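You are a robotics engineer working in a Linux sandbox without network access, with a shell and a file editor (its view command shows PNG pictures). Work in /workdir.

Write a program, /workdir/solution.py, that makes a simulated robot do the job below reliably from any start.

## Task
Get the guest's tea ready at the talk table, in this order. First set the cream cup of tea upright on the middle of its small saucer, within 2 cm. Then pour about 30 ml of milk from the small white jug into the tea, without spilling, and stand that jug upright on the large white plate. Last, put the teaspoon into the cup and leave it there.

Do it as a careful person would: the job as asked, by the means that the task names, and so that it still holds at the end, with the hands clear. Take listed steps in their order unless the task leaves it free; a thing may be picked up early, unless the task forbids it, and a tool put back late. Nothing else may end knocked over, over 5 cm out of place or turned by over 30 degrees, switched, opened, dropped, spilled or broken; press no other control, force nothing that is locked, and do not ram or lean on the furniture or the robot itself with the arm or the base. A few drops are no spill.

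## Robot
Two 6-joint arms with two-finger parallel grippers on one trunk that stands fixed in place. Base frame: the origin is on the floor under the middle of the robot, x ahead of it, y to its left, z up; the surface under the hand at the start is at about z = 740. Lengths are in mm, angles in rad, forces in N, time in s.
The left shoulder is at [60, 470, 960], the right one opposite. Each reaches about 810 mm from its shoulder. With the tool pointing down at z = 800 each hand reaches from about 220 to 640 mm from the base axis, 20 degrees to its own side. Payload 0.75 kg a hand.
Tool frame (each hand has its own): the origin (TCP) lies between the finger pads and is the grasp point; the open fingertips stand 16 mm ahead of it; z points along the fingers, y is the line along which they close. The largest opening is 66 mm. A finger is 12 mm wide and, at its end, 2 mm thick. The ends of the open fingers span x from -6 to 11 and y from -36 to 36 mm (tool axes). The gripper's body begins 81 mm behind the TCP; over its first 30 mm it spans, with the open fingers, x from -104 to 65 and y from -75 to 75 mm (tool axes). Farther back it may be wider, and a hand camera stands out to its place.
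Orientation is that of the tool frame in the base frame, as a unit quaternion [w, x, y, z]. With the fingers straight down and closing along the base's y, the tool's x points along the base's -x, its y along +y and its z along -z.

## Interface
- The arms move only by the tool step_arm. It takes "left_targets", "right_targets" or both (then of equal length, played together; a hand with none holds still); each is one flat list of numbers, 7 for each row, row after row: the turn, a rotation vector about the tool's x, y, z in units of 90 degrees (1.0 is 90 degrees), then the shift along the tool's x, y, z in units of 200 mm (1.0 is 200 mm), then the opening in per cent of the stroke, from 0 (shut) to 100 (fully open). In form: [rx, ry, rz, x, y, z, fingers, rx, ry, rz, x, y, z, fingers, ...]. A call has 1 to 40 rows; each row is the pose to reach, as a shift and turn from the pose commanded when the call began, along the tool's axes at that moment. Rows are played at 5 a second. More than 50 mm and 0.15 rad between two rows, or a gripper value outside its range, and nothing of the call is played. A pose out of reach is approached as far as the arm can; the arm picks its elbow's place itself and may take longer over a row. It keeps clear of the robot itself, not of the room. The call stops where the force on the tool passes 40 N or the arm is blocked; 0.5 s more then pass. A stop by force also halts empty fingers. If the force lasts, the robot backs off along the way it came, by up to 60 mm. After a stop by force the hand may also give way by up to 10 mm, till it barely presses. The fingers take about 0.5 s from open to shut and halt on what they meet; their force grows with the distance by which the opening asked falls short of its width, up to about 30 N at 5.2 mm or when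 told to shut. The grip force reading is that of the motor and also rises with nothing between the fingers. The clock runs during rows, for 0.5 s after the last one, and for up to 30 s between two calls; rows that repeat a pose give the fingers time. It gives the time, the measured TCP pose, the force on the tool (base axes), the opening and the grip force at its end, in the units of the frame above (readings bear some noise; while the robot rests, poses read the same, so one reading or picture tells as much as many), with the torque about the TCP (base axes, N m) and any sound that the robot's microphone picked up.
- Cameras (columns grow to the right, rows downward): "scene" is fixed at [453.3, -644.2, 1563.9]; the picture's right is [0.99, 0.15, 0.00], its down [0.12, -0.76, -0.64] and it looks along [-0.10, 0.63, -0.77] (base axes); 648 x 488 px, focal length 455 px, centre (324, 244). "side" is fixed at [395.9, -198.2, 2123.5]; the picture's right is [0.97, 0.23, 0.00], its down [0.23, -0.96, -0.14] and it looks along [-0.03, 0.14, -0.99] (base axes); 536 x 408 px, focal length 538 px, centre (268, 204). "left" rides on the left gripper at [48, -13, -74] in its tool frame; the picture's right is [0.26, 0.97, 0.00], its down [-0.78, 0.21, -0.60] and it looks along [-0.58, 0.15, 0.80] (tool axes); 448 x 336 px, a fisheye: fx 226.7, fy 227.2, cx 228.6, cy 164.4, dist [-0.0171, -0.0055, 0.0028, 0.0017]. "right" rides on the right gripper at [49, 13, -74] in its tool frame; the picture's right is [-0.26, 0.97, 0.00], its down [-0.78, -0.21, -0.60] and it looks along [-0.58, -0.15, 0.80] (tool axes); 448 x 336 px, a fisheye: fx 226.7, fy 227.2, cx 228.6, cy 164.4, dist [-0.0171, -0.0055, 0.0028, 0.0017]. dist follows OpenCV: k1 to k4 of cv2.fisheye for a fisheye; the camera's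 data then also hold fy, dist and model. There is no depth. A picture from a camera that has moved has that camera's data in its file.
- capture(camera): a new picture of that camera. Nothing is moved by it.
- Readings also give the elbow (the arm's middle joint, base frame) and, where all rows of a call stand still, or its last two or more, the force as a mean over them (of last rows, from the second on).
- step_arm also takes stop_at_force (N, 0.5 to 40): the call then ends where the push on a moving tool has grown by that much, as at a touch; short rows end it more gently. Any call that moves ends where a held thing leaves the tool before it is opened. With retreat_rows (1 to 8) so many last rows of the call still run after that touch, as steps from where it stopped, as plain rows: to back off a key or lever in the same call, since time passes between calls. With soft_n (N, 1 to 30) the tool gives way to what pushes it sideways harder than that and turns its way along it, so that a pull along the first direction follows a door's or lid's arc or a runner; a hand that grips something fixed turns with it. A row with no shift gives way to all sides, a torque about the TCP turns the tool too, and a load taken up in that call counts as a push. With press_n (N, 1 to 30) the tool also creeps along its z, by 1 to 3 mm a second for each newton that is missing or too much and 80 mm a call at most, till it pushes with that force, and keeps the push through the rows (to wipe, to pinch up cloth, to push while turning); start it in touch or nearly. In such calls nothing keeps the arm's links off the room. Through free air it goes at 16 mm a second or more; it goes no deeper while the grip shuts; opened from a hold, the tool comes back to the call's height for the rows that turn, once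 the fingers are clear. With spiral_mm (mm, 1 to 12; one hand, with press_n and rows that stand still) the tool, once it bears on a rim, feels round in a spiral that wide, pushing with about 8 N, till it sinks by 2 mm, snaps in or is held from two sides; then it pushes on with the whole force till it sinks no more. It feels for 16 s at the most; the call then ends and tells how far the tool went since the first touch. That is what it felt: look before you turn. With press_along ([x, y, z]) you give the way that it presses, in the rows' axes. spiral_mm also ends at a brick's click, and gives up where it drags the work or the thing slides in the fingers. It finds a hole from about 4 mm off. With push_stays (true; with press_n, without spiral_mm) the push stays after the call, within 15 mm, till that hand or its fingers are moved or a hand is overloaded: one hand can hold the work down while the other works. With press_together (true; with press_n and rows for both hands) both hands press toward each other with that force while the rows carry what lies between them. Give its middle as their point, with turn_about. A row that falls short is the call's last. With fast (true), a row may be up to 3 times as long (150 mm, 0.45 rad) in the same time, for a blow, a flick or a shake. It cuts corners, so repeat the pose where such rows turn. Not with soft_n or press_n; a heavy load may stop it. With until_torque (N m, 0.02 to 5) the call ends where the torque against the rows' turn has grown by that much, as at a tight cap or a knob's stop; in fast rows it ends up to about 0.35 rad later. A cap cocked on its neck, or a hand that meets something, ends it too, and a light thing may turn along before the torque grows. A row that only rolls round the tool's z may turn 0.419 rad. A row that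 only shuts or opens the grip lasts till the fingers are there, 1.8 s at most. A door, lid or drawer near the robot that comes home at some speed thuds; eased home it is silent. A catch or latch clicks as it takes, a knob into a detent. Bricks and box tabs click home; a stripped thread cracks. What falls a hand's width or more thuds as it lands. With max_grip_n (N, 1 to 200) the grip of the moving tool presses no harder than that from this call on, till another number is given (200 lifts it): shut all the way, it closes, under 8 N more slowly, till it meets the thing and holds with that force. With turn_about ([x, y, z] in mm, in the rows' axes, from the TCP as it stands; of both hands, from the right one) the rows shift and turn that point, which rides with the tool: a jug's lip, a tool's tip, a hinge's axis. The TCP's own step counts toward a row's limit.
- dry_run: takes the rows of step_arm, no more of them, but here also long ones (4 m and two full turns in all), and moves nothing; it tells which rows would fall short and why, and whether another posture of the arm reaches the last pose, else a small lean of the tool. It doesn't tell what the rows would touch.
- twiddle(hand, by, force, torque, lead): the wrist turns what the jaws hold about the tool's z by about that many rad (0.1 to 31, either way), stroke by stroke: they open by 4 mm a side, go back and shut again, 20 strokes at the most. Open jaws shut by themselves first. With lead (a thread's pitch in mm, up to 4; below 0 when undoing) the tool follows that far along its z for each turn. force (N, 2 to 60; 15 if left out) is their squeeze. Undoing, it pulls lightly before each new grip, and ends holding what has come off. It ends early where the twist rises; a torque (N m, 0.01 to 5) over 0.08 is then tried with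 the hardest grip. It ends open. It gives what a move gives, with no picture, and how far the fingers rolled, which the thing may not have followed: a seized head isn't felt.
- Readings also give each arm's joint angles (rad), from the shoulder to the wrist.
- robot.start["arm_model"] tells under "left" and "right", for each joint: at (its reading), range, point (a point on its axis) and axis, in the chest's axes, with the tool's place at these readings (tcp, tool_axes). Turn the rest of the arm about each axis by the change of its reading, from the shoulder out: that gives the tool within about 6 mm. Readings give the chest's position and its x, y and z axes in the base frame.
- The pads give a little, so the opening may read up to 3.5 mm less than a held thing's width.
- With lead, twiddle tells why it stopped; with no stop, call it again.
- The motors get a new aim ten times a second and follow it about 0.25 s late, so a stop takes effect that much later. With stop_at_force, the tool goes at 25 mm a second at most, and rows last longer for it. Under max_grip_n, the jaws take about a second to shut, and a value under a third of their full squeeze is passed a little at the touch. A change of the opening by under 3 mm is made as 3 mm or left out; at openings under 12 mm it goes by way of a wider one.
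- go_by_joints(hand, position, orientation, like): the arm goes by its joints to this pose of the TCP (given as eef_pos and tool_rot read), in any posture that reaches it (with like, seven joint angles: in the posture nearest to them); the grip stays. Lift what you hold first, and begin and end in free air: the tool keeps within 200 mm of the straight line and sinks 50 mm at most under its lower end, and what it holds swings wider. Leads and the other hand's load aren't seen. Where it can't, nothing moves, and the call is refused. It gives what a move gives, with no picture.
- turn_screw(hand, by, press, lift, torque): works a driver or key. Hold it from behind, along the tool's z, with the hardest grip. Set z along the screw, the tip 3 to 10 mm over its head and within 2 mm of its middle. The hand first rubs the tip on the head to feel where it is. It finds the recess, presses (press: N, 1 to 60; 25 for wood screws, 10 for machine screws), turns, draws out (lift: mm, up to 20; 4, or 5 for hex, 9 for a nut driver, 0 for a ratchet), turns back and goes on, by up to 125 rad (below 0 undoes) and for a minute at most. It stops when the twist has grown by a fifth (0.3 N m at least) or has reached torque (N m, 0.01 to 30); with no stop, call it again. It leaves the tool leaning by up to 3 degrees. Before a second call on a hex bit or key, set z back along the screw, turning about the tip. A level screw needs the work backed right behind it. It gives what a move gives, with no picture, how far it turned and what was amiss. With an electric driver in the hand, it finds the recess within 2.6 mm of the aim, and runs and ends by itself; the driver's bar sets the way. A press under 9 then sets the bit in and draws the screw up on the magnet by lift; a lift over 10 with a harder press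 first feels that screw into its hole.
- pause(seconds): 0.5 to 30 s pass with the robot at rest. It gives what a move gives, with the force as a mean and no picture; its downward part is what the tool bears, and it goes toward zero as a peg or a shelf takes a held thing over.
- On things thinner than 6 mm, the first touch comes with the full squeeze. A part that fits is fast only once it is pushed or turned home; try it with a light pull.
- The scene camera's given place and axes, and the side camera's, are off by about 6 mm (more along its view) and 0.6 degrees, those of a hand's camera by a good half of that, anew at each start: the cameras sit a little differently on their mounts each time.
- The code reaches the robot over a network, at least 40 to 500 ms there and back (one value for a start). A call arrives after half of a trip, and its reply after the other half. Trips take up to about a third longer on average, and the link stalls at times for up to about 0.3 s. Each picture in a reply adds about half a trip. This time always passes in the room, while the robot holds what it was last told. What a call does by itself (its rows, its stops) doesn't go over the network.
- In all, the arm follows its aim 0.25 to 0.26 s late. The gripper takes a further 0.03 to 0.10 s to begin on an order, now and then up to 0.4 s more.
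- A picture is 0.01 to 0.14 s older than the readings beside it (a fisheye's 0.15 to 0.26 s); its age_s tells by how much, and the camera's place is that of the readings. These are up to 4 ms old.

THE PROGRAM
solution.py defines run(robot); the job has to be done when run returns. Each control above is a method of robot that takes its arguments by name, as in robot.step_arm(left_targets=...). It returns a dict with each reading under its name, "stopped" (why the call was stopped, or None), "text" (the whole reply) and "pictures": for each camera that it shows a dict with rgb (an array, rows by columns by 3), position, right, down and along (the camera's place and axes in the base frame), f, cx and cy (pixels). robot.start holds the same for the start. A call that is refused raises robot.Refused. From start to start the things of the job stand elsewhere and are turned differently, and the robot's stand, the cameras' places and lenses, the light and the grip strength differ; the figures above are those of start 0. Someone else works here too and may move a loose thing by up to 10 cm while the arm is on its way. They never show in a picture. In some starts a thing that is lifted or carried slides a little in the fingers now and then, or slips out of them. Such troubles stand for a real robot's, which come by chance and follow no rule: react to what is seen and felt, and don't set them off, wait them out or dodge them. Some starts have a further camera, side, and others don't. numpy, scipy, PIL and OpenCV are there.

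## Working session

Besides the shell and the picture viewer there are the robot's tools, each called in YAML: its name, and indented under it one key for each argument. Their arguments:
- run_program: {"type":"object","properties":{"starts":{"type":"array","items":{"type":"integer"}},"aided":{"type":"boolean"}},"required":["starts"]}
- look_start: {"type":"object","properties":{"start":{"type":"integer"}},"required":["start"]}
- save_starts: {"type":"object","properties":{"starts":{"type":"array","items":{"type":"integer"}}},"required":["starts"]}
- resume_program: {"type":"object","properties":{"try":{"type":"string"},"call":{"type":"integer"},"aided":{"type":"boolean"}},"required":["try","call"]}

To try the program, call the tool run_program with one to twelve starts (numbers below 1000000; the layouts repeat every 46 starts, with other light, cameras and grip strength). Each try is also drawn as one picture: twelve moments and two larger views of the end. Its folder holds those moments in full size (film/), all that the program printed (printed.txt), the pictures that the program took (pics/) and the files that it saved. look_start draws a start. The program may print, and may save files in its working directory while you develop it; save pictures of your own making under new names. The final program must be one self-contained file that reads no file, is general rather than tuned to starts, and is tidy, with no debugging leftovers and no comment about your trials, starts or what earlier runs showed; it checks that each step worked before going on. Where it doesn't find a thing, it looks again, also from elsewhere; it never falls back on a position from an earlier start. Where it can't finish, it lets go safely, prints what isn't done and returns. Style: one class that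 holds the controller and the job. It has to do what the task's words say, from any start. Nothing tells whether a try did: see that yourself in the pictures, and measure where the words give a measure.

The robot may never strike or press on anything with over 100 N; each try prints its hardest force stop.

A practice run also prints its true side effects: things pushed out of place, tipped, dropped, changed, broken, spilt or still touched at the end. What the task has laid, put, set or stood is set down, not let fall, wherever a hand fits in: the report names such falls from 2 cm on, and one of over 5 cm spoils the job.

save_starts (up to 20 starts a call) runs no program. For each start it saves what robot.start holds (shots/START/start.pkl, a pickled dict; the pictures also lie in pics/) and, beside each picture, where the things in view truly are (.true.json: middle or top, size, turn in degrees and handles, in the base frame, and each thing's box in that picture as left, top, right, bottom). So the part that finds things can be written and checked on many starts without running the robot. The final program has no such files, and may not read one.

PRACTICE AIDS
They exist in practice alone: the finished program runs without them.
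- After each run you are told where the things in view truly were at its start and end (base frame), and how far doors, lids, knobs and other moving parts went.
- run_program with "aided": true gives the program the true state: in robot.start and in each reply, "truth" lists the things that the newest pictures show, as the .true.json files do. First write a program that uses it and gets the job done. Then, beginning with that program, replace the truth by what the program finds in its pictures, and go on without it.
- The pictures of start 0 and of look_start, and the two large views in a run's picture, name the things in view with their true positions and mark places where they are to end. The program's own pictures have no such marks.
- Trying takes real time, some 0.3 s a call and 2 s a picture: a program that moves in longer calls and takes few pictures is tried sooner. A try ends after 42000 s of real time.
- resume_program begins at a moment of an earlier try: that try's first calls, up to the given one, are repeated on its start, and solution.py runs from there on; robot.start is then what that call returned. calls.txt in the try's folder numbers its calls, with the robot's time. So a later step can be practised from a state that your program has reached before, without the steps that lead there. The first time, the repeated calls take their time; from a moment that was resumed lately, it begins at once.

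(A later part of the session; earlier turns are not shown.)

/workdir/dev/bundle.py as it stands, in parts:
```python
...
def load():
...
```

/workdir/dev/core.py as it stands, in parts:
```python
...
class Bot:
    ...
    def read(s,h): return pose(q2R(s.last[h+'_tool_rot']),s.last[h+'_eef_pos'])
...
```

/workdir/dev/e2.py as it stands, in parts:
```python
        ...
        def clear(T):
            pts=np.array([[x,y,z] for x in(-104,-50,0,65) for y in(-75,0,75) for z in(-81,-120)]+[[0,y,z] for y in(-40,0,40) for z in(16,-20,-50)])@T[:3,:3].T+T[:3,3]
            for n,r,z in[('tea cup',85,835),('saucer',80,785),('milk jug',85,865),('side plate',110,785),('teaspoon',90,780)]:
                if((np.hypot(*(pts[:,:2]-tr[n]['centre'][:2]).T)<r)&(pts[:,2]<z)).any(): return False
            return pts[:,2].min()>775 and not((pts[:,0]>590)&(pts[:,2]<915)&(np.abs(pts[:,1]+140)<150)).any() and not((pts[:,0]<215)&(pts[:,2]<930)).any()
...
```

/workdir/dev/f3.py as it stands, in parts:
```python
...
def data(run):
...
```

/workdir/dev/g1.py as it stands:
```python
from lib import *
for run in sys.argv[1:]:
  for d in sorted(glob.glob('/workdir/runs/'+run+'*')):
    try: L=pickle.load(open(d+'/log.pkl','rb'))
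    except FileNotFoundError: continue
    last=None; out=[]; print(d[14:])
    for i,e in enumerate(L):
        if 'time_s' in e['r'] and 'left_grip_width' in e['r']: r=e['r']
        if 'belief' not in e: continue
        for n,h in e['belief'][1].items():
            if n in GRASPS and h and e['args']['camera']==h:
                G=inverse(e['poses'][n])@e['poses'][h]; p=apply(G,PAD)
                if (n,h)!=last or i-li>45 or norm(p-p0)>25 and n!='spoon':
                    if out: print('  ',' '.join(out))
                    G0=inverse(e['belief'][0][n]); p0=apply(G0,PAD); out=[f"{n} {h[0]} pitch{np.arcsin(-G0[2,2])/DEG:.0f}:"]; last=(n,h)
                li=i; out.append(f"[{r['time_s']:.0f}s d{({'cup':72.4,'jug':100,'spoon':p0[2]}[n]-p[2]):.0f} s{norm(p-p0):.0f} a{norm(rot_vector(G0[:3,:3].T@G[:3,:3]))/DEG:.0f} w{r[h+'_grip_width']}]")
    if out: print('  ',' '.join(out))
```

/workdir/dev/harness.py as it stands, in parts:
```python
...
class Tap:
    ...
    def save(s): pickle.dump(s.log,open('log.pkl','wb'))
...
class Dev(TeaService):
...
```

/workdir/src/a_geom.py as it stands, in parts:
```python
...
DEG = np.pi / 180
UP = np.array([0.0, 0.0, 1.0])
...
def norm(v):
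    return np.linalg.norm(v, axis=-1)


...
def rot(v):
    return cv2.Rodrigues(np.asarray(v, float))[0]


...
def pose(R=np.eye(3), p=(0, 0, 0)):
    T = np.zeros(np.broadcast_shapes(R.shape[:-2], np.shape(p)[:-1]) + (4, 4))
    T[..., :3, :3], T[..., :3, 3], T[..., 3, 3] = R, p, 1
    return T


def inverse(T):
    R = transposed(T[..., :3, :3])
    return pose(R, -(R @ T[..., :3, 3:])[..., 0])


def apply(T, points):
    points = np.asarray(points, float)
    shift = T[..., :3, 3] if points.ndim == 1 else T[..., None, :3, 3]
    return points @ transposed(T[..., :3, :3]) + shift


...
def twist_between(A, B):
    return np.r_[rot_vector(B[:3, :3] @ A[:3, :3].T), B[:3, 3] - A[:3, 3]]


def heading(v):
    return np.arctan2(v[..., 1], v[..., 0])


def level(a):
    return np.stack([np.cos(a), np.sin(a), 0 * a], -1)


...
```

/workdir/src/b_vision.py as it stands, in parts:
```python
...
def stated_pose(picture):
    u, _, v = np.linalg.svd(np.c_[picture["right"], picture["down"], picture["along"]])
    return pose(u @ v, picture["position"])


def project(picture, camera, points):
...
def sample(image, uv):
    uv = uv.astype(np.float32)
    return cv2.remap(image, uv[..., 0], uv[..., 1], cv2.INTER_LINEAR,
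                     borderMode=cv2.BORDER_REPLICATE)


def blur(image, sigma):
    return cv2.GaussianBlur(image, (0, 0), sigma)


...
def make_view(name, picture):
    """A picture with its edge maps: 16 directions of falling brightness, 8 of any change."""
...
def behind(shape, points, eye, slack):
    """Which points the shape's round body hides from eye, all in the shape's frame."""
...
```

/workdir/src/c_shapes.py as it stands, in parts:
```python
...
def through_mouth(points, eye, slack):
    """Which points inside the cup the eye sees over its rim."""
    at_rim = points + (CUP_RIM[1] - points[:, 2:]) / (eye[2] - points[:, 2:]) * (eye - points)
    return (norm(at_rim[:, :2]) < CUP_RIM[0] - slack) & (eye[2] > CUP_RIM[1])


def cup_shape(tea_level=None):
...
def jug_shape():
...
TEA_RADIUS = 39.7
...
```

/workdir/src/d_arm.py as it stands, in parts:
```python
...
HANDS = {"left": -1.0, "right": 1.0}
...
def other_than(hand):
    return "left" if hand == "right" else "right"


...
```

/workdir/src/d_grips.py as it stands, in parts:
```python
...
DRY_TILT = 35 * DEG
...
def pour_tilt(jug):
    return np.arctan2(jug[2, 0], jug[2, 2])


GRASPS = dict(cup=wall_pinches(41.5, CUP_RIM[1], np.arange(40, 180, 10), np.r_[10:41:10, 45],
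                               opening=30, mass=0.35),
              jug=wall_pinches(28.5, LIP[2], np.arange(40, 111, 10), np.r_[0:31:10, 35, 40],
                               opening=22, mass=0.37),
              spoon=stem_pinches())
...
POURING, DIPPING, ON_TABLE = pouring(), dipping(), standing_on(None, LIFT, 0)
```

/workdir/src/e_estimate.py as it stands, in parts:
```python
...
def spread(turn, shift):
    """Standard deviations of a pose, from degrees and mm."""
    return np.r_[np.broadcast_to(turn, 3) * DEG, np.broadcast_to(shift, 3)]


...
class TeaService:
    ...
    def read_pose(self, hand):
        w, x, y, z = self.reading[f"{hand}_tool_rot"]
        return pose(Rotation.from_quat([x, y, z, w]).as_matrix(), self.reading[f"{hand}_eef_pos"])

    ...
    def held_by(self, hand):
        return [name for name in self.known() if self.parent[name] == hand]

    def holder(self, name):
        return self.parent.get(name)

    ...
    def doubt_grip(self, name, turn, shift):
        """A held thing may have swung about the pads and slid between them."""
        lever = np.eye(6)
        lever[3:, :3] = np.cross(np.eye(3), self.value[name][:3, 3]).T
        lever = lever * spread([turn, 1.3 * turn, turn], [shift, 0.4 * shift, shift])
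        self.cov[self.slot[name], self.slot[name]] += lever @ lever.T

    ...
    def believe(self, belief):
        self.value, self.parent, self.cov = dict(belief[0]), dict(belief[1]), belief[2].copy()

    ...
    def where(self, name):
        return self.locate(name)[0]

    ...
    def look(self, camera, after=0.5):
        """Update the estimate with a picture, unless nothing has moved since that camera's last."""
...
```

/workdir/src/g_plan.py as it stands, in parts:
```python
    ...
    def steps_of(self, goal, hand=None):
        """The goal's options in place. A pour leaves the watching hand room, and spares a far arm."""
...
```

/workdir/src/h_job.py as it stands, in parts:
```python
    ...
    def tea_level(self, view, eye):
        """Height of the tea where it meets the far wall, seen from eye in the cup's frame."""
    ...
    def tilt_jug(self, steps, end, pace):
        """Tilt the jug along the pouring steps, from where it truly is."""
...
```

```bash
cd /workdir; export OMP_NUM_THREADS=1; cat dev/lib.py; cat dev/c2.py; python - <<'E'
import pickle
L=pickle.load(open('runs/019_start7/log.pkl','rb'))
for i in range(17,30):
    e=L[i]; r=e['r']
    print(i,e['call'],r.get('time_s'),r.get('left_grip_width'),r.get('left_finger_force'),r.get('left_contact_force'),r.get('left_eef_pos'), [ (t['centre'],t['tilt']) for t in r.get('truth') or [] if t['name']=='tea cup'])
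print(L[28]['r']['text'][:900])
E
cat runs/019_start7/printed.txt | head -40
```

```text
import sys,glob,pickle,time,json
def source(): return ''.join(open(f).read() for f in sorted(glob.glob('/workdir/src/*.py')))
exec(compile(source(),'src','exec'))
import vis
from vis import draw,sheet
np.set_printoptions(suppress=True,linewidth=200,precision=2)
NAMES={'cup':'tea cup','saucer':'saucer','jug':'milk jug','plate':'side plate','spoon':'teaspoon','glass':'tall glass'}
def tpose(t):
    off={'milk jug':18,'tea cup':13.8}.get(t['name'],0); R=rot_z(np.radians(t['yaw']))
    return pose(R,np.r_[t['centre'][:2],t['foot_top_z'][0]]-R[:,0]*off)
def true_poses(s):
    T=vis.truths(s%46); return {k:tpose(T[n]) for k,n in NAMES.items() if n in T}
def overlay(job,view,size=None,box=None):
    L=job.sightings(view,job.known()); pic=dict(view.picture); rgb=pic['rgb'].copy()
    e=cv2.morphologyEx(view.blind.astype(np.uint8),cv2.MORPH_GRADIENT,np.ones((2,2)))>0; rgb[e]=(0,160,255); pic['rgb']=rgb
    h,w=rgb.shape[:2]; return draw(pic,[(l.uv,(0,0,255)) for l in L.values()] or [(np.zeros((1,2)),(0,0,0))],box=box or (w/2,h/2,w/2),size=size or w)
from lib import *
# c2.py RUN "idx" thing half size cols [raw]: crops about a thing
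L=pickle.load(open(glob.glob('/workdir/runs/'+sys.argv[1]+'*')[0]+'/log.pkl','rb')); P=[i for i,e in enumerate(L) if e['call']=='capture']
tags=lambda *t,cam=None:[i for i in P if L[i].get('tag') in t and cam in(None,L[i]['args']['camera'])]
o=[]; half=float(sys.argv[4]); size=int(sys.argv[5])
for i in eval(sys.argv[2]):
    e=L[i]; pic=list(e['r']['pictures'].values())[0]; c=apply(e['poses'][sys.argv[3]],[0,0,{'cup':55,'jug':55}.get(sys.argv[3],5)]); u=project(pic,e['eye'],c); h=half*pic['f']/norm(c-e['eye'][:3,3]); k=size/2/h
    R=np.eye(2)
    if 'dist' in pic and abs(e['eye'][2,2])<.97: d=unit(project(pic,e['eye'],c+UP)-u); R=np.array([[-d[1],d[0]],[-d[0],-d[1]]])
    M=np.c_[k*R,size/2-k*R@u]; im=cv2.warpAffine(pic['rgb'][:,:,::-1].copy(),M,(size,size),flags=cv2.INTER_CUBIC)
    if len(sys.argv)<8:
        for l in e['lines'].values():
            for x in l@M[:,:2].T+M[:,2]: cv2.circle(im,tuple(np.round(x*16).astype(int).tolist()),18,(0,200,0),-1,cv2.LINE_AA,4)
    cv2.putText(im,f"{i} {e['args']['camera']}",(5,15),0,0.5,(0,0,255),1); o.append(im)
sheet(o,int(sys.argv[6]))
17 pause 68.1 30.0 0.0 [-3.0, 2.1, 5.0] [530.6, 171.1, 806.2] [([491.0, 135.0, 777.0], 0)]
18 capture None None None None None [([491.0, 135.0, 777.0], 0)]
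19 step_arm 69.9 5.1 33.2 [5.1, -2.5, 6.6] [530.8, 170.1, 806.2] [([492.0, 135.0, 777.0], 0)]
20 step_arm 72.9 3.1 33.4 [3.0, -2.1, -12.8] [532.5, 168.8, 842.6] [([501.0, 137.0, 783.0], 13)]
21 step_arm 74.2 3.1 32.8 [15.1, -7.4, -8.5] [531.3, 170.1, 839.7] [([500.0, 138.0, 780.0], 14)]
22 pause 75.3 3.1 33.1 [15.9, -8.1, -9.7] [531.3, 170.2, 839.9] [([500.0, 139.0, 780.0], 14)]
23 capture None None None None None [([500.0, 139.0, 780.0], 14)]
24 pause 77.5 3.1 33.0 [14.2, -7.7, -8.3] [531.3, 170.1, 840.4] [([500.0, 139.0, 781.0], 14)]
25 capture None None None None None [([500.0, 139.0, 781.0], 14)]
26 step_arm 87.5 3.1 32.8 [-3.3, 2.3, -12.4] [433.6, 169.0, 850.1] [([391.0, 175.0, 789.0], 13)]
27 step_arm 95.3 3.6 33.6 [-12.6, 12.3, -2.3] [356.3, 146.1, 846.1] [([339.0, 177.0, 781.0], 20)]
28 step_arm 100.9 0.0 26.0 [-2.8, 3.1, -0.9] [342.9, 118.8, 853.5] [([335.0, 132.0, 777.0], 0)]
29 step_arm 102.3 30.0 0.1 [7.5, -9.4, 0.3] [343.1, 119.1, 853.3] [([335.0, 132.0, 777.0], 0)]
time_s: 100.9
left_eef_pos: [342.9, 118.8, 853.5]
left_tool_rot: [-0.166, 0.374, 0.902, 0.137]
left_contact_force: [-2.8, 3.1, -0.9]
left_ft_torque: [-0.28, -0.36, -0.02]
left_grip_width: 0.0
left_finger_force: 26.0
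left_joint angles: [0.922, 0.766, 0.0, 1.145, -0.066, 1.66, 0.143]
left_elbow: [212.1, 270.0, 1135.0]
right_eef_pos: [253.6, -564.1, 1027.1]
right_tool_rot: [0.011, 0.209, 0.978, 0.001]
right_contact_force: [2.2, -0.5, 3.0]
right_ft_torque: [0.11, 0.22, -0.04]
right_grip_width: 66.0
right_finger_force: 0.0
right_joint angles: [-0.461, -0.487, 0.0, 2.145, 0.009, 1.464, -0.042]
right_elbow: [-19.1, -431.0, 1253.0]
left joints allow a turn about the tool's z of: [3.142, -2.793]
chest position: [0.1, -0.0, 960.2]
chest axes: [[1.0, 0.0, 0.0], [0.0, 1.0, 0.0], [0.0, 0.0, 1.0]]
stopped in row 23 (left hand): the held thing left the tool; the commanded pose is now the measured one
HITCH 29 the left arm stopped: stopped in row 23 (left hand): the held thing left the tool; the commanded pose is now the measured one
HITCH 88 no hand can take the jug to the cup
HITCH 88 no hand can take the jug to the cup
HITCH 88 no hand can take the jug to the cup
HITCH 88 no hand can take the jug to the cup
HITCH 88 no hand can take the jug to the cup
Not done, as no hand can take the jug to the cup: pour 30 ml of milk into the tea; stand the jug on the plate; put the spoon into the cup.
poured 0.0 real 729s cpu 75s
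```

```bash
cd /workdir; export OMP_NUM_THREADS=1; python dev/g1.py 017 2>&1 | head; grep -n "TEA" runs/019_start4/trace.txt runs/014_start12/trace.txt | cut -c1-140; cat dev/x7.py | head -40; cat dev/x6.py; cat dev/mk.sh
```

```text
017_start4
   cup l pitch50: [93s d16 s2 a8 w5.4] [126s d14 s2 a12 w5.0] [134s d13 s2 a12 w5.0] [139s d14 s2 a12 w5.0]
   jug r pitch70: [232s d22 s2 a4 w4.3] [276s d21 s3 a8 w4.0] [309s d17 s6 a8 w3.6] [331s d15 s8 a9 w4.0]
017_start7
   cup l pitch70: [71s d19 s3 a2 w4.2] [90s d18 s5 a4 w3.3] [95s d18 s5 a4 w3.3] [99s d18 s5 a4 w3.3]
   cup r pitch50: [168s d14 s2 a3 w5.0] [183s d17 s2 a8 w5.0] [192s d17 s7 a14 w5.0] [203s d17 s7 a14 w5.0]
   jug r pitch69: [289s d18 s2 a4 w4.0] [352s d16 s2 a10 w3.4] [371s d16 s2 a10 w3.4] [376s d16 s2 a10 w3.4]
   jug r pitch70: [452s d20 s1 a4 w4.0] [468s d21 s1 a4 w4.0] [514s d13 s8 a7 w3.4]
runs/019_start4/trace.txt:60:187 TEA 44.59 ml0.0 tilt34.7 far248 el21 t528.9
runs/019_start4/trace.txt:62:190 TEA 44.55 ml-0.2 tilt38.2 far248 el21 t535.2
runs/019_start4/trace.txt:64:193 TEA 44.32 ml-1.2 tilt41.4 far247 el21 t541.5
runs/019_start4/trace.txt:66:196 TEA 44.24 ml-1.6 tilt44.9 far247 el21 t547.6
runs/019_start4/trace.txt:68:199 TEA 44.29 ml-1.4 tilt48.7 far247 el21 t553.5
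runs/019_start4/trace.txt:70:202 TEA 44.27 ml-1.5 tilt53.1 far246 el21 t559.1
runs/019_start4/trace.txt:72:205 TEA 46.80 ml10.2 tilt56.9 far246 el21 t564.2
runs/019_start4/trace.txt:74:208 TEA 49.36 ml21.9 tilt61.0 far246 el21 t570.9
runs/019_start4/trace.txt:76:211 TEA 54.19 ml44.1 tilt63.4 far246 el21 t577.2
runs/019_start4/trace.txt:78:214 TEA 54.36 ml44.9 tilt33.9 far246 el20 t588.0
runs/014_start12/trace.txt:52:145 TEA 43.85 ml0.0 tilt33.6 far206 el45 t359.3
runs/014_start12/trace.txt:54:148 TEA 43.76 ml-0.5 tilt37.0 far205 el45 t364.9
runs/014_start12/trace.txt:56:151 TEA 43.96 ml0.5 tilt40.8 far204 el44 t370.1
runs/014_start12/trace.txt:58:154 TEA 44.03 ml0.9 tilt44.5 far204 el44 t375.2
runs/014_start12/trace.txt:60:157 TEA 43.97 ml0.6 tilt48.5 far203 el44 t380.3
runs/014_start12/trace.txt:62:160 TEA 44.08 ml1.1 tilt52.2 far203 el44 t385.4
runs/014_start12/trace.txt:64:163 TEA 47.50 ml18.1 tilt56.0 far203 el44 t390.4
runs/014_start12/trace.txt:66:166 TEA 50.64 ml33.6 tilt58.3 far202 el44 t396.4
runs/014_start12/trace.txt:68:169 TEA 48.91 ml25.1 tilt34.7 far202 el44 t404.4
def run(robot):
    np.set_printoptions(precision=2,suppress=True,linewidth=200)
    h='right'; S=Record(cmd=CMD,r=robot.start)
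    J=lambda: np.delete(S.r[f'{h}_joint angles'],2)
    def go(tag,d,n=10):
        q=J(); goal=q+np.array(d)*DEG; P=tool_pose(h,np.linspace(solve_arm(h,S.cmd),goal,n+1)[1:]); P=np.concatenate([P,P[-1:],P[-1:],P[-1:]]); st=inverse(S.cmd)@P
        S.r=robot.step_arm(right_targets=np.c_[rot_vector(st[:,:3,:3])/(90*DEG),st[:,:3,3]/200,np.zeros(len(st))].ravel().tolist())
        w,x,y,z=S.r[f'{h}_tool_rot']; S.cmd=pose(Rotation.from_quat([x,y,z,w]).as_matrix(),S.r[f'{h}_eef_pos']) if S.r['stopped'] else P[-1]
        T,axes,points=arm_frames(h,J()); F=np.array(S.r[f'{h}_contact_force']); tau=np.cross(axes,points[4]-points)/1000@F
        print(tag,'q',J()[[1,2,4]],'dq',((J()-q)/DEG)[1:3].round(1),'e',((J()-goal)/DEG)[1:3].round(1),'tau',tau[1:3].round(1),f'F{norm(F):.0f}','STOP'*bool(S.r['stopped']))
    go('waist',[8,-1,0,0,0,0])
    go('lift',[0,-4.2,-1,0,0,0]); go('lift',[0,-4.8,-1.2,0,0,0])
    go('sink',[0,1,1.5,0,0,0]); S.r=robot.pause(seconds=30)
    go('lift after rest',[0,-4.2,-1,0,0,0]); go('lift',[0,-4.8,-1.2,0,0,0])
    go('elbow',[0,-1,6,0,0,0]); go('lift',[0,-4.5,-1,0,0,0])
    for k in range(3): go('wrist',[0,-1,0,0,12,0]); go('lift',[0,-4.5,-1,0,0,0])
    S.r=robot.pause(seconds=30); go('lift after rest',[0,-4.5,-1,0,0,0])

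def run(robot):
    r=robot.start; h='left'
    r=robot.pause(seconds=0.5)
    w,x,y,z=r[f'{h}_tool_rot']; cmd=pose(Rotation.from_quat([x,y,z,w]).as_matrix(),r[f'{h}_eef_pos']); q=np.delete(r[f'{h}_joint angles'],2)
    for d,n in (([0,-.25,0,0,0,0],10),([-.3,0,0,0,0,0],12),([0,0,0,1.3,0,0],25),([0,0,0,1.5,.5,0],30),([0,0,0,0,0,.6],15),([0,0,0,0,0,-1.2],20)):
        Q=np.linspace(q,q+d,n+1)[1:]; q=Q[-1]; T=tool_pose(h,Q); s=inverse(cmd)@T; cmd=T[-1]
        r=robot.step_arm(left_targets=np.c_[rot_vector(s[:,:3,:3])/(90*DEG),s[:,:3,3]/200,np.zeros(n)].ravel().tolist())
        if r['stopped']: print(r['stopped'][:40])
    robot.pause(seconds=4)
#!/bin/bash
cd /workdir; cat src/*.py dev/harness.py "$@" > solution.py; python3 -m py_compile solution.py && echo built
```

View /workdir/start0/pics/000_scene.png

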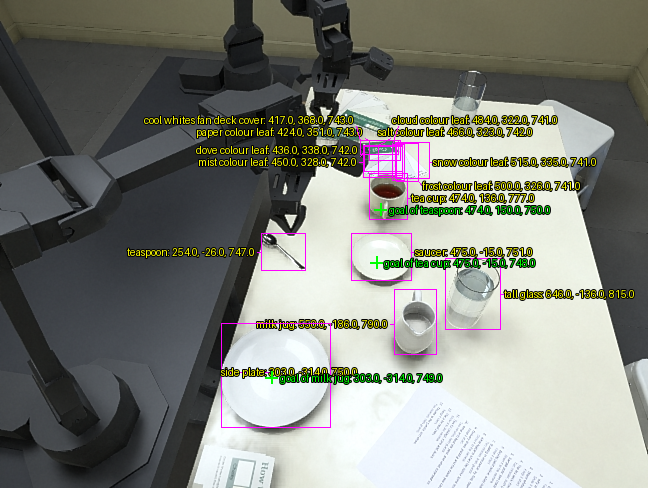

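```bash
cd /workdir; export OMP_NUM_THREADS=1; python - <<'E'
s=open('dev/harness.py').read()
old=s[s.index('def run(robot):'):]
new='''def restore(tap,run,call):
    L=pickle.load(open(f'/workdir/runs/{run}/log.pkl','rb')); tap.start=L[0]['r']; j=Dev(tap)
    for i,e in enumerate(L[:call+1]):
        if 'left_eef_pos' in e['r']: j.reading=e['r']
        for h in HANDS:
            rows=e['args'].get(h+'_targets')
            if rows:
                r=np.array(rows[-7:]); a=j.arms[h]; a.grip=r[6]; a.command=j.read_pose(h) if e['r']['stopped'] else a.command@pose(rot(r[:3]*90*DEG),r[3:6]*200)
        if 'belief' in e: j.believe(e['belief'])
    for h in HANDS: j.arms[h].load=sum(GRASPS[n].mass for n in j.held_by(h))
    j.old=L; return j
def run(robot):
    tap=Tap(robot); j=restore(tap,*RESUME) if 'RESUME' in globals() else Dev(tap); t=time.time()
    try: globals().get('experiment',Dev.run)(j); print(f'poured {j.poured:.1f} real {time.time()-t:.0f}s cpu {time.process_time():.0f}s')
    except Exception: print(traceback.format_exc()[-700:])
    finally: tap.save()
'''
open('dev/harness.py','w').write(s.replace(old,new))
E
sed -n 183,216p runs/019_start4/calls.txt | cut -c1-90; sed -n 56,62p runs/019_start4/trace.txt | cut -c1-160; cat src/a_geom.py | sed -n 1,121p
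```

```text
183 510.0 s capture
184 519.5 s step_arm
185 526.6 s step_arm
186 528.9 s pause
187 529.2 s capture
188 533.5 s step_arm
189 535.2 s pause
190 535.4 s capture
191 539.8 s step_arm
192 541.5 s pause
193 541.7 s capture
194 545.8 s step_arm
195 547.6 s pause
196 547.8 s capture
197 551.7 s step_arm
198 553.5 s pause
199 553.7 s capture
200 557.4 s step_arm
201 559.1 s pause
202 559.4 s capture
203 562.5 s step_arm
204 564.2 s pause
205 564.5 s capture
206 567.6 s step_arm
207 570.9 s pause
208 571.1 s capture
209 574.0 s step_arm
210 577.2 s pause
211 577.4 s capture
212 584.8 s step_arm
213 588.0 s pause
214 588.3 s capture
215 596.2 s step_arm
216 603.4 s step_arm
175 CARRY jug [425.  -58.5 767.5] risk21
179 right check_hold cup58 sau41 jug53 spo75 gla37 | jug [419.3 -40.8 816.2] y105 t0.5 | d[0.3 1.2 0.2] y104 t1 w5.4
183 right check_hold cup54 jug46 | jug [522.5  63.6 850.2] y105 t34.7 | d[ 0.5  1.6 -0.8] y103 t34 w5.4
187 left pour_watched cup56 sau63 jug57 pla59 spo61 | jug [524.2  62.7 848. ] y104 t34.7 | d[ 0.2  1.7 -1. ] y102 t34 w65.9
187 TEA 44.59 ml0.0 tilt34.7 far248 el21 t528.9
190 left measure cup52 sau44 jug60 pla61 spo60 | jug [522.4  62.6 856.6] y104 t38.2 | d[ 0.4  1.6 -0.4] y103 t38 w65.9
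190 TEA 44.55 ml-0.2 tilt38.2 far248 el21 t535.2
"""Tea service: cup on its saucer, 30 ml of milk, jug on the plate, spoon in the cup.

Outlines of the things are matched to the edges in each picture. One filter estimates from
these matches where the things are and how far the cameras and the arms are off their readings.
Lengths are in mm and angles in rad. A pose is a 4 x 4 matrix; most helpers also take stacks.
"""
from contextlib import contextmanager, suppress
from itertools import islice, product
from types import SimpleNamespace as Record

import cv2
import numpy as np
from scipy.interpolate import CubicSpline, PchipInterpolator
from scipy.spatial import cKDTree
from scipy.spatial.transform import Rotation

DEG = np.pi / 180
UP = np.array([0.0, 0.0, 1.0])
TABLE = 740.0


# ---------------------------------------------------------------- poses

def norm(v):
    return np.linalg.norm(v, axis=-1)


def unit(v):
    return v / (norm(v)[..., None] + 1e-12)


def rot(v):
    return cv2.Rodrigues(np.asarray(v, float))[0]


def rot_about(axis, angle):
    i, j = (axis + 1) % 3, (axis + 2) % 3
    R = np.zeros(np.shape(angle) + (3, 3))
    R[..., axis, axis] = 1
    R[..., i, i] = R[..., j, j] = np.cos(angle)
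    R[..., j, i], R[..., i, j] = np.sin(angle), -np.sin(angle)
    return R


def rot_x(angle):
    return rot_about(0, angle)


def rot_y(angle):
    return rot_about(1, angle)


def rot_z(angle):
    return rot_about(2, angle)


def rot_vector(R):
    return Rotation.from_matrix(R).as_rotvec()


def transposed(R):
    return np.swapaxes(R, -1, -2)


def pose(R=np.eye(3), p=(0, 0, 0)):
    T = np.zeros(np.broadcast_shapes(R.shape[:-2], np.shape(p)[:-1]) + (4, 4))
    T[..., :3, :3], T[..., :3, 3], T[..., 3, 3] = R, p, 1
    return T


def inverse(T):
    R = transposed(T[..., :3, :3])
    return pose(R, -(R @ T[..., :3, 3:])[..., 0])


def apply(T, points):
    points = np.asarray(points, float)
    shift = T[..., :3, 3] if points.ndim == 1 else T[..., None, :3, 3]
    return points @ transposed(T[..., :3, :3]) + shift


def shifted(T, by):
    return pose(T[..., :3, :3], T[..., :3, 3] + by)


def nudged(T, twist):
    """T turned about its own origin and shifted, both in the axes it is given in."""
    return pose(rot(twist[:3]) @ T[:3, :3], T[:3, 3] + twist[3:])


def twist_between(A, B):
    return np.r_[rot_vector(B[:3, :3] @ A[:3, :3].T), B[:3, 3] - A[:3, 3]]


def heading(v):
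    return np.arctan2(v[..., 1], v[..., 0])


def level(a):
    return np.stack([np.cos(a), np.sin(a), 0 * a], -1)


def wrap(a):
    return (a + np.pi) % (2 * np.pi) - np.pi


def tilt_of(T):
    return np.arccos(np.clip(T[..., 2, 2], -1, 1))


def pointing(azimuth, pitch):
    """Tool axes with level jaws, the fingers heading to azimuth and pitch below level."""
    return rot_z(azimuth) @ rot_y(pitch + np.pi / 2)


def grid(*axes):
    return [axis.ravel() for axis in np.meshgrid(*axes, indexing="ij")]


def eased(count):
    return (1 - np.cos(np.linspace(0, np.pi, count + 1))) / 2
```

```bash
cd /workdir; export OMP_NUM_THREADS=1; cat > dev/x8.py <<'E'

RESUME='019_start4',202
def experiment(j):
    j.focus='jug'; hand=j.holder('jug'); watcher=other_than(hand); S=j.steps_of(POURING,hand); J=j.where('jug')
    k=int(round(pour_tilt(J)/(5*DEG))); steps=min(S,key=lambda s: norm(twist_between(s[k],J)*spread(1/DEG**2,1))+norm(s[0,:2,3]-[425,-58.5]))
    e=j.old[187]; first=list(e['r']['pictures'].values())[0]; seen_from=inverse(e['poses']['cup'])@e['eye']; j.shapes['cup']=cup_shape(); j.tea_before=44.35
    def measure(after):
        j.views.clear(); j.doubt_grip('jug',.3,.2); v=j.look(watcher,after); j.tea_level(v,seen_from@inverse(stated_pose(first))@stated_pose(v.picture))
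    for aim in (56.9,59.5):
        j.tilt_jug(steps,aim*DEG,6)
        for i in range(8): measure(0.5 if i<5 else 2)
    j.tilt_jug(steps,50*DEG,6)
    for i in range(4): measure(0.5)
    j.tilt_jug(steps,DRY_TILT,12)
    for i in range(2): measure(1.5)
E
dev/mk.sh dev/x8.py
```

```text
built
```

resume_program:
  try: "019_start4"
  call: 202
  aided: true

```text
start 4: the program ran to its end; ended at 625 s after 48 calls; force stops 0; side effects: milk jug is still touched; picture: runs/020_start4/film.png
truly, at the start (base frame, mm): tea cup middle [579.0, 150.0, 777.0], turned -90.0 degrees; saucer middle [550.0, -30.0, 751.0], turned 37.0 degrees; milk jug middle [616.0, -289.0, 790.0], turned 153.0 degrees; side plate middle [393.0, -308.0, 750.0], turned -157.0 degrees; teaspoon middle [340.0, 65.0, 747.0], turned -74.0 degrees; mixed whites fan deck cover middle [407.0, 415.0, 747.0], turned to 0.0 degrees (shut 0.0, open 360.0); salt colour leaf middle [407.0, 415.0, 747.0], turned to 0.0 degrees (shut 0.0, open 360.0); snow colour leaf middle [407.0, 415.0, 746.0], turned to 0.0 degrees (shut 0.0, open 360.0); chalk colour leaf middle [407.0, 415.0, 744.0], turned to 0.0 degrees (shut 0.0, open 360.0); almond colour leaf middle [407.0, 415.0, 743.0], turned to 0.0 degrees (shut 0.0, open 360.0); oat milk colour leaf middle [407.0, 415.0, 742.0], turned to 0.0 degrees (shut 0.0, open 360.0); mixed whites fan deck middle [407.0, 415.0, 745.0], turned -180.0 degrees; paper colour leaf middle [524.0, 351.0, 743.0], turned to 0.0 degrees (shut 0.0, open 360.0); dove colour leaf middle [536.0, 338.0, 742.0], turned to 0.0 degrees (shut 0.0, open 360.0); cool whites fan deck cover middle [517.0, 368.0, 743.0], turned to 0.0 degrees (shut 0.0,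 open 360.0); mist colour leaf middle [550.0, 328.0, 742.0], turned to 0.0 degrees (shut 0.0, open 360.0)
truly, at the end (base frame, mm): tea cup middle [565.0, -33.0, 782.0], turned -31.0 degrees; saucer middle [550.0, -30.0, 751.0], turned 37.0 degrees; milk jug middle [519.0, 66.0, 861.0], turned 106.0 degrees; side plate middle [393.0, -308.0, 750.0], turned -157.0 degrees; teaspoon middle [340.0, 65.0, 747.0], turned -74.0 degrees; cloud colour leaf middle [583.0, 322.0, 741.0], turned to 0.0 degrees (shut 0.0, open 360.0); salt colour leaf middle [566.0, 323.0, 742.0], turned to 0.0 degrees (shut 0.0, open 360.0); frost colour leaf middle [600.0, 327.0, 741.0], turned to -0.0 degrees (shut 0.0, open 360.0); mist colour leaf middle [550.0, 328.0, 742.0], turned to 0.0 degrees (shut 0.0, open 360.0); snow colour leaf middle [615.0, 335.0, 741.0], turned to -0.0 degrees (shut 0.0, open 360.0); dove colour leaf middle [536.0, 338.0, 742.0], turned to 0.0 degrees (shut 0.0, open 360.0); paper colour leaf middle [524.0, 351.0, 743.0], turned to 0.0 degrees (shut 0.0, open 360.0); cool whites fan deck cover middle [517.0, 368.0, 743.0], turned to 0.0 degrees (shut 0.0, open 360.0); tall glass middle [746.0, -136.0, 815.0], turned -90.0 degrees; mixed whites fan deck cover middle [407.0, 415.0, 747.0], turned to 0.0 degrees (shut 0.0, open 360.0); snow colour leaf middle [407.0, 415.0, 746.0], turned to 0.0 degrees (shut 0.0, open 360.0)
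truly, parts that move: mixed whites fan deck cover turns from 0 (shut) to 360 (open) degrees: 0 at the start, 0 to 0 on the way, 0 at the end; salt colour leaf turns from 0 (shut) to 360 (open) degrees: 0 at the start, 0 to 0 on the way, 0 at the end; snow colour leaf turns from 0 (shut) to 360 (open) degrees: 0 at the start, 0 to 0 on the way, -0 at the end; chalk colour leaf turns from 0 (shut) to 360 (open) degrees: 0 at the start, 0 to 0 on the way, 0 at the end; almond colour leaf turns from 0 (shut) to 360 (open) degrees: 0 at the start, 0 to 0 on the way, 0 at the end; oat milk colour leaf turns from 0 (shut) to 360 (open) degrees: 0 at the start, 0 to 0 on the way, -0 at the end; paper colour leaf turns from 0 (shut) to 360 (open) degrees: 0 at the start, 0 to 0 on the way, 0 at the end; dove colour leaf turns from 0 (shut) to 360 (open) degrees: 0 at the start, 0 to 0 on the way, 0 at the end
poured 0.0 real 1493s cpu 7s
```

```bash
cd /workdir; export OMP_NUM_THREADS=1; grep TEA runs/020_start4/trace.txt | cut -c1-100; python dev/c2.py 020_start4 "P[0:16:1]" cup 62 330 4 raw
```

```text
3 TEA 35.26 ml-41.8 tilt56.7 far246 el21 t563.8
5 TEA 47.45 ml14.3 tilt56.5 far246 el21 t565.6
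7 TEA 48.19 ml17.7 tilt56.5 far246 el21 t567.4
9 TEA 48.40 ml18.7 tilt56.2 far246 el21 t569.1
11 TEA 48.58 ml19.5 tilt55.9 far246 el21 t570.9
13 TEA 47.00 ml12.2 tilt55.9 far246 el21 t574.2
15 TEA 46.94 ml11.9 tilt56.2 far246 el21 t577.5
17 TEA 47.03 ml12.3 tilt56.0 far246 el21 t580.8
20 TEA 47.58 ml14.8 tilt59.0 far246 el20 t585.7
22 TEA 48.22 ml17.8 tilt58.8 far246 el20 t587.6
24 TEA 50.65 ml29.0 tilt58.6 far246 el20 t589.3
26 TEA 49.63 ml24.3 tilt58.6 far246 el20 t591.1
28 TEA 50.03 ml26.1 tilt58.5 far246 el20 t593.1
30 TEA 50.84 ml29.8 tilt59.0 far246 el20 t596.4
32 TEA 50.98 ml30.5 tilt58.7 far246 el20 t599.6
34 TEA 51.67 ml33.7 tilt58.8 far246 el20 t602.9
37 TEA 51.47 ml32.8 tilt49.9 far246 el20 t608.8
39 TEA 51.53 ml33.0 tilt49.8 far246 el20 t610.6
41 TEA 51.42 ml32.5 tilt49.5 far246 el20 t612.4
43 TEA 51.43 ml32.6 tilt49.3 far246 el20 t614.1
46 TEA 51.54 ml33.1 tilt35.0 far246 el20 t621.9
48 TEA 51.50 ml32.9 tilt35.2 far246 el20 t624.7
```

View /workdir/dev/v.png

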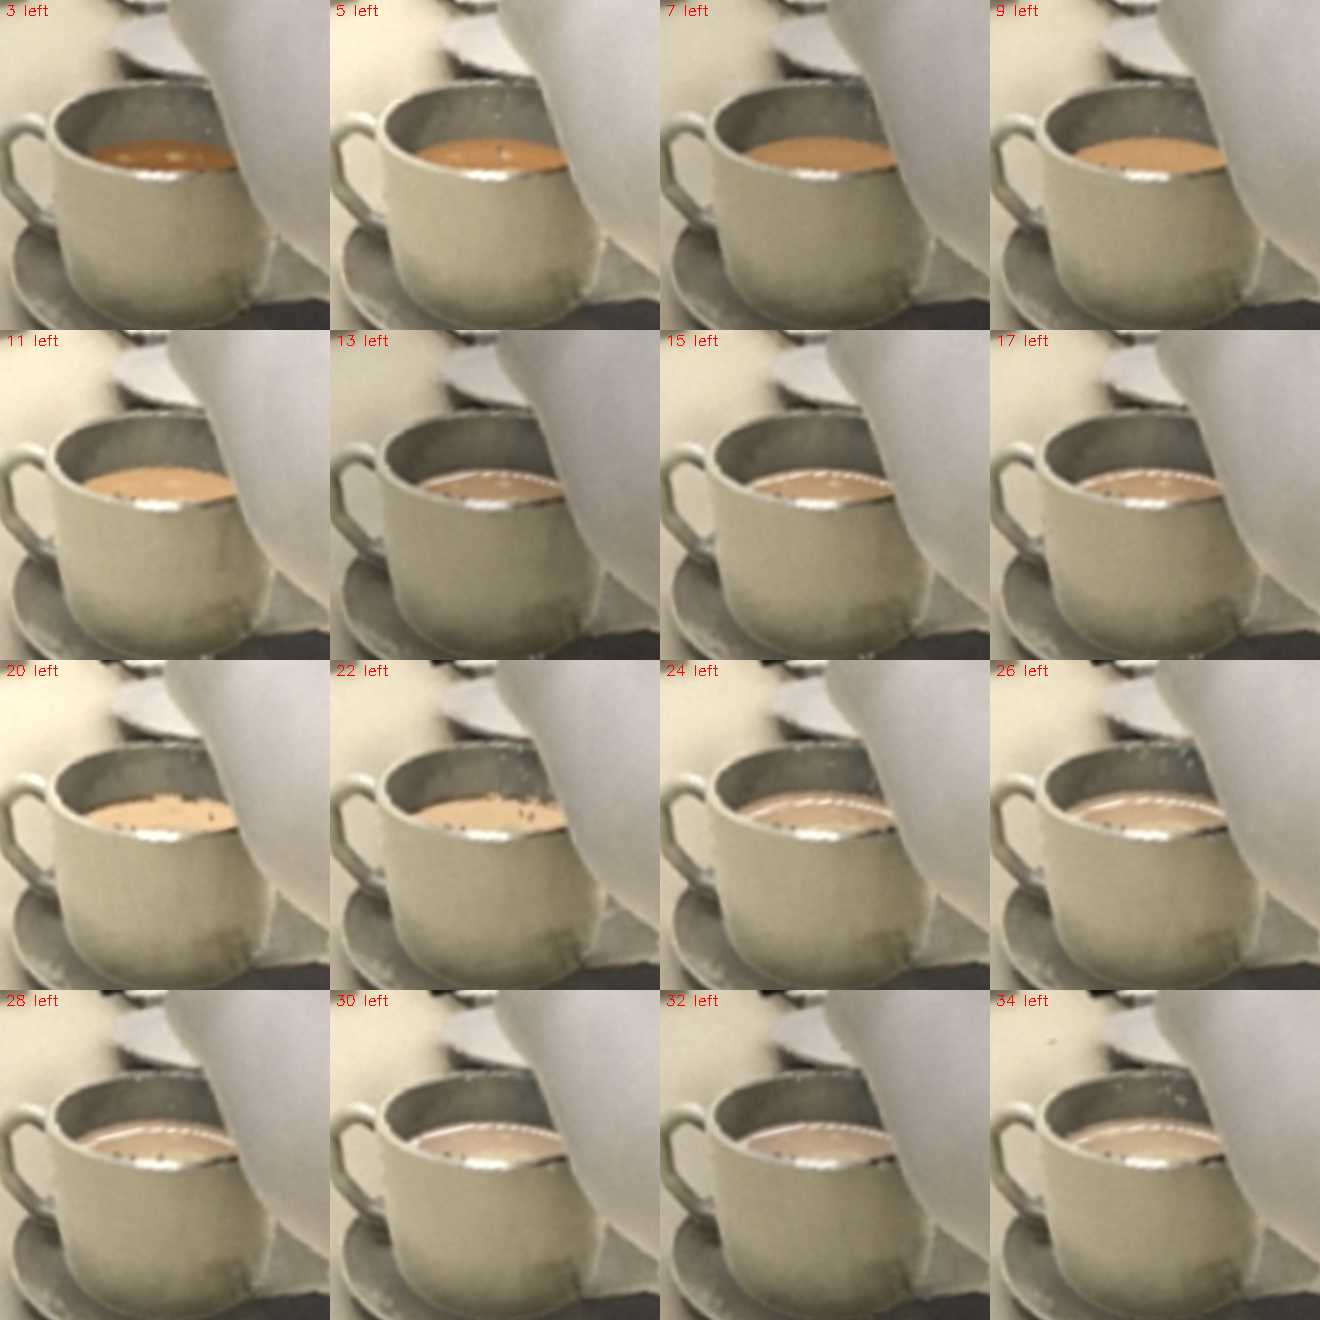

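```bash
cd /workdir; export OMP_NUM_THREADS=1
cat > dev/h1.py <<'E'
from lib import *
# paleness of the tea in logged gauge pictures
for run in sys.argv[1:]:
    L=pickle.load(open(glob.glob('/workdir/runs/'+run+'*')[0]+'/log.pkl','rb')); print(run); out=[]
    for i,e in enumerate(L):
        if 'tea_eye' not in e: continue
        pic=list(e['r']['pictures'].values())[0]; eye=e['tea_eye']; z=np.arange(38,62,.1); around=heading(-eye[:3,3])+np.linspace(-54,54,55)*DEG
        wall=(TEA_RADIUS*level(around)+z[:,None,None]*UP).reshape(-1,3); uv=project(pic,eye,wall); tj=inverse(e['poses']['jug'])@e['poses']['cup']
        seen=through_mouth(wall,eye[:3,3],4.5)&~behind(jug_shape(),apply(tj,wall),apply(tj,eye[:3,3]),8)
        c=np.ma.array(sample(blur(make_view('left',pic).rgb,.5),uv.reshape(len(z),-1,2)),mask=np.repeat(~seen,3))
        tea=np.ma.median(c[(z>39.5)&(z<42)].reshape(-1,3),0); w=np.ma.median(c[(z>57)].reshape(-1,3),0)
        out.append(f"{i}:{pour_tilt(e['poses']['jug'])/DEG:.0f} {(tea/w).data.round(2)}")
    print('  '.join(out))
E
python dev/h1.py 014_start12 019_start4 020_start4; cat dev/f11.py; cat dev/dry.py; cat dev/dry2.sh
```

```text
014_start12
145:34 [0.41 0.36 0.3 ]  148:37 [0.42 0.37 0.31]  151:41 [0.38 0.33 0.27]  154:45 [0.37 0.32 0.26]  157:49 [0.38 0.34 0.28]  160:52 [0.37 0.33 0.27]  163:56 [1.39 0.94 0.64]  166:58 [2.26 1.94 1.72]  169:35 [0.52 0.44 0.36]
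019_start4
187:35 [0.78 0.67 0.57]  190:38 [0.76 0.66 0.56]  193:41 [0.73 0.63 0.54]  196:45 [0.72 0.62 0.53]  199:49 [0.71 0.62 0.53]  202:53 [0.72 0.62 0.53]  205:57 [1.41 1.05 0.75]  208:61 [1.96 1.75 1.61]  211:63 [2.15 2.04 1.99]  214:34 [2.4  2.3  2.23]
020_start4
3:57 [1.31 0.97 0.69]  5:57 [1.56 1.2  0.92]  7:57 [1.71 1.36 1.07]  9:56 [1.78 1.48 1.22]  11:56 [1.83 1.56 1.32]  13:56 [1.77 1.54 1.4 ]  15:56 [1.8  1.57 1.43]  17:56 [1.83 1.59 1.43]  20:59 [1.97 1.77 1.62]  22:59 [1.99 1.78 1.64]  24:59 [1.97 1.77 1.67]  26:59 [1.99 1.8  1.69]  28:59 [1.98 1.8  1.71]  30:59 [1.96 1.81 1.79]  32:59 [1.98 1.83 1.82]  34:59 [2.03 1.88 1.84]  37:50 [1.98 1.88 1.8 ]  39:50 [2.01 1.9  1.82]  41:49 [1.98 1.88 1.82]  43:49 [2.02 1.91 1.83]  46:35 [2.07 1.95 1.9 ]  48:35 [2.05 1.93 1.87]
from dry import *
np.set_printoptions(precision=2,suppress=True,linewidth=200)
s=int(sys.argv[1]); j=Dry(s,0); j.survey(); j.seat('cup'); F=GRASPS['jug']; res=[]
h=sys.argv[2]
steps=j.steps_of(POURING,h); q=solve_arm(h,steps@F.hanging[:,None,None])
m=np.nan_to_num(shoulder_moment(q,.37),nan=99).max(-1); seen=set()
for k in np.argsort(m.ravel()):
    g,o=np.unravel_index(k,m.shape)
    if m[g,o]>12.85 or len(seen)>22: break
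    z=F.poses[g][:3,2]; sec=round(heading(apply(F.poses[g],PAD))/DEG); hd=round(wrap(heading(steps[o,-1,:3,0])-heading(j.where('cup')[:3,3]-shoulder(h)))/DEG)
    with j.supposing('jug',inverse(F.hanging[g]),h): c=j.clearance(h,q[g,o],12); w=path_margin(q[g,o])>0 and next(j.tea_viewpoints(other_than(h),q[g,o]),None)
    key=(sec,round(z[2],1),hd,F.poses[g][2,0]>0)
    if key in seen or c.min()<0 or path_margin(q[g,o])<0: continue
    seen.add(key)
    print(f"M{m[g,o]:.2f} at{shoulder_moment(q[g,o],.37).argmax()*5} sector{sec} pitch{np.arcsin(-z[2])/DEG:.0f} cam{'up' if F.poses[g][2,0]>0 else 'dn'} handle{hd} clear{c.min():.0f} jm{path_margin(q[g,o]):.2f}",'watch',w and round(w.risk))
from lib import *
# kinematic dry run of the whole job: ideal perception, sagging grips, optional moved thing
class Dry(TeaService):
    def __init__(j,s,seed):
        r=pickle.load(open(f'/workdir/shots/{s}/start.pkl','rb')); super().__init__(Record(start=r)); j.reading=dict(r); TP=true_poses(s); j.log=[]; j.rows=0; j.minclear=99; j.rng=g=np.random.default_rng(seed+1000*s); j.top=0
        if 'glass' not in TP: TP['glass']=j.candidates(make_view('scene',r['pictures']['scene']),'glass',(600,-250),(800,-30),TABLE)[0][1]
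        for n,T in TP.items(): j.assume(n,T,STANDING)
        if seed:
            n=list(NAMES)[g.integers(5)]
            for _ in range(200):
                T=nudged(TP[n],np.r_[0,0,g.uniform(-.4,.4),g.uniform(30,100)*level(g.uniform(0,6.3))]); P=apply(T,skin(j.shapes[n])); P[:,2]=TABLE+15
                if min(gap_to(j.shapes[o],TP[o],P).min() for o in TP if o!=n)>15 and P[:,0].min()>215 and norm(T[:2,3])<max(640,norm(TP[n][:2,3])): j.assume(n,T,STANDING); j.log.append(f'[{n}->{T[0,3]:.0f},{T[1,3]:.0f}]'); break
    def survey(j):
        for h in HANDS: j.park(h)
    def drive(j,h,P,learn=True):
        assert np.isfinite(P).all(); j.rows+=len(P)+5; j.calls=getattr(j,'calls',0)+1; j.minq=min(getattr(j,'minq',9),P[:,2].min()); j.mom=max(getattr(j,'mom',0),shoulder_moment(P,j.arms[h].load).max()); j.reading[h+'_joint angles']=np.insert(P[-1],2,0); j.views.clear()
        for n in j.held_by(h):
            if n!='spoon': T=tool_pose(h,P)@j.value[n]; j.top=max(j.top,T[tilt_of(T)<.15,2,3].max(initial=0)-TABLE)
    def set_grip(j,h,w): j.reading[h+'_grip_width']=max(w,5); j.rows+=6
    def look(j,c,after=0): return Record(match={k:.7 for k in j.shapes})
    def confirm(j,*a): return True
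    def pick(j,n,p):
        z=p.grasp[:3,2]; j.log.append(f'{n}:{p.hand[0]}{np.arcsin(-z[2])/DEG:.0f}'); super().pick(n,p)
        if n!='spoon':
            T=j.where(n); G=j.where(p.hand); c=G[:3,3]; ax=unit(np.cross(T[:3,3]-c,-UP)); R=rot(ax*j.rng.uniform(3,7)*DEG+UP*j.rng.normal(0,4)*DEG); j.value[n]=inverse(G)@pose(R,c-R@c)@T
    def pour_watched(j,steps,w):
        e=j.where(w+' camera')[:3,3]-j.where('cup')[:3,3]-80*UP; h=j.holder('jug'); j.log.append(f'watch{norm(e):.0f}/{np.arcsin(unit(e)[2])/DEG:.0f} m{path_margin(solve_arm(h,steps@inverse(j.value["jug"]))):.2f} side{wrap(heading(steps[-1,:3,0])-heading(e))/DEG:.0f}')
        for t in(45,55,66,35): j.tilt_jug(steps,t*DEG,12)
        j.poured=30
    def attempt(j,step):
        def f():
            try: return step()
            except Hitch as e: j.log.append(f'HITCH({e})'); raise
        return super().attempt(f)
if __name__=='__main__':
    import io,contextlib
    for seed in eval(sys.argv[2]) if len(sys.argv)>2 else [0]:
      for s in eval(sys.argv[1]):
        j=Dry(s,seed); t=time.time(); o=io.StringIO()
        with contextlib.redirect_stdout(o): j.run()
        print(s,seed,' '.join(j.log),f'top{j.top:.0f} q{j.minq:.2f} M{j.mom:.1f} n{j.calls} {j.rows/5:.0f}s cpu{time.time()-t:.0f}',o.getvalue().strip()[:70],flush=True)
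#!/bin/bash
cd /workdir/dev; export OMP_NUM_THREADS=1
python3 dry.py "range(0,36,2)" "${1:-[0]}" > /tmp/d0.txt 2>&1 & python3 dry.py "range(1,36,2)" "${1:-[0]}" > /tmp/d1.txt 2>&1; wait
grep -A30 Traceback /tmp/d?.txt | tail -4 | cut -c1-150; cat /tmp/d0.txt /tmp/d1.txt | grep -E '^[0-9]' | sort -n | cut -c1-${2:-190}
```

```bash
cd /workdir; export OMP_NUM_THREADS=1; python dev/c2.py 014_start12 "[160,163,166,169]" cup 62 330 4 raw
```

```text
(no output)
```

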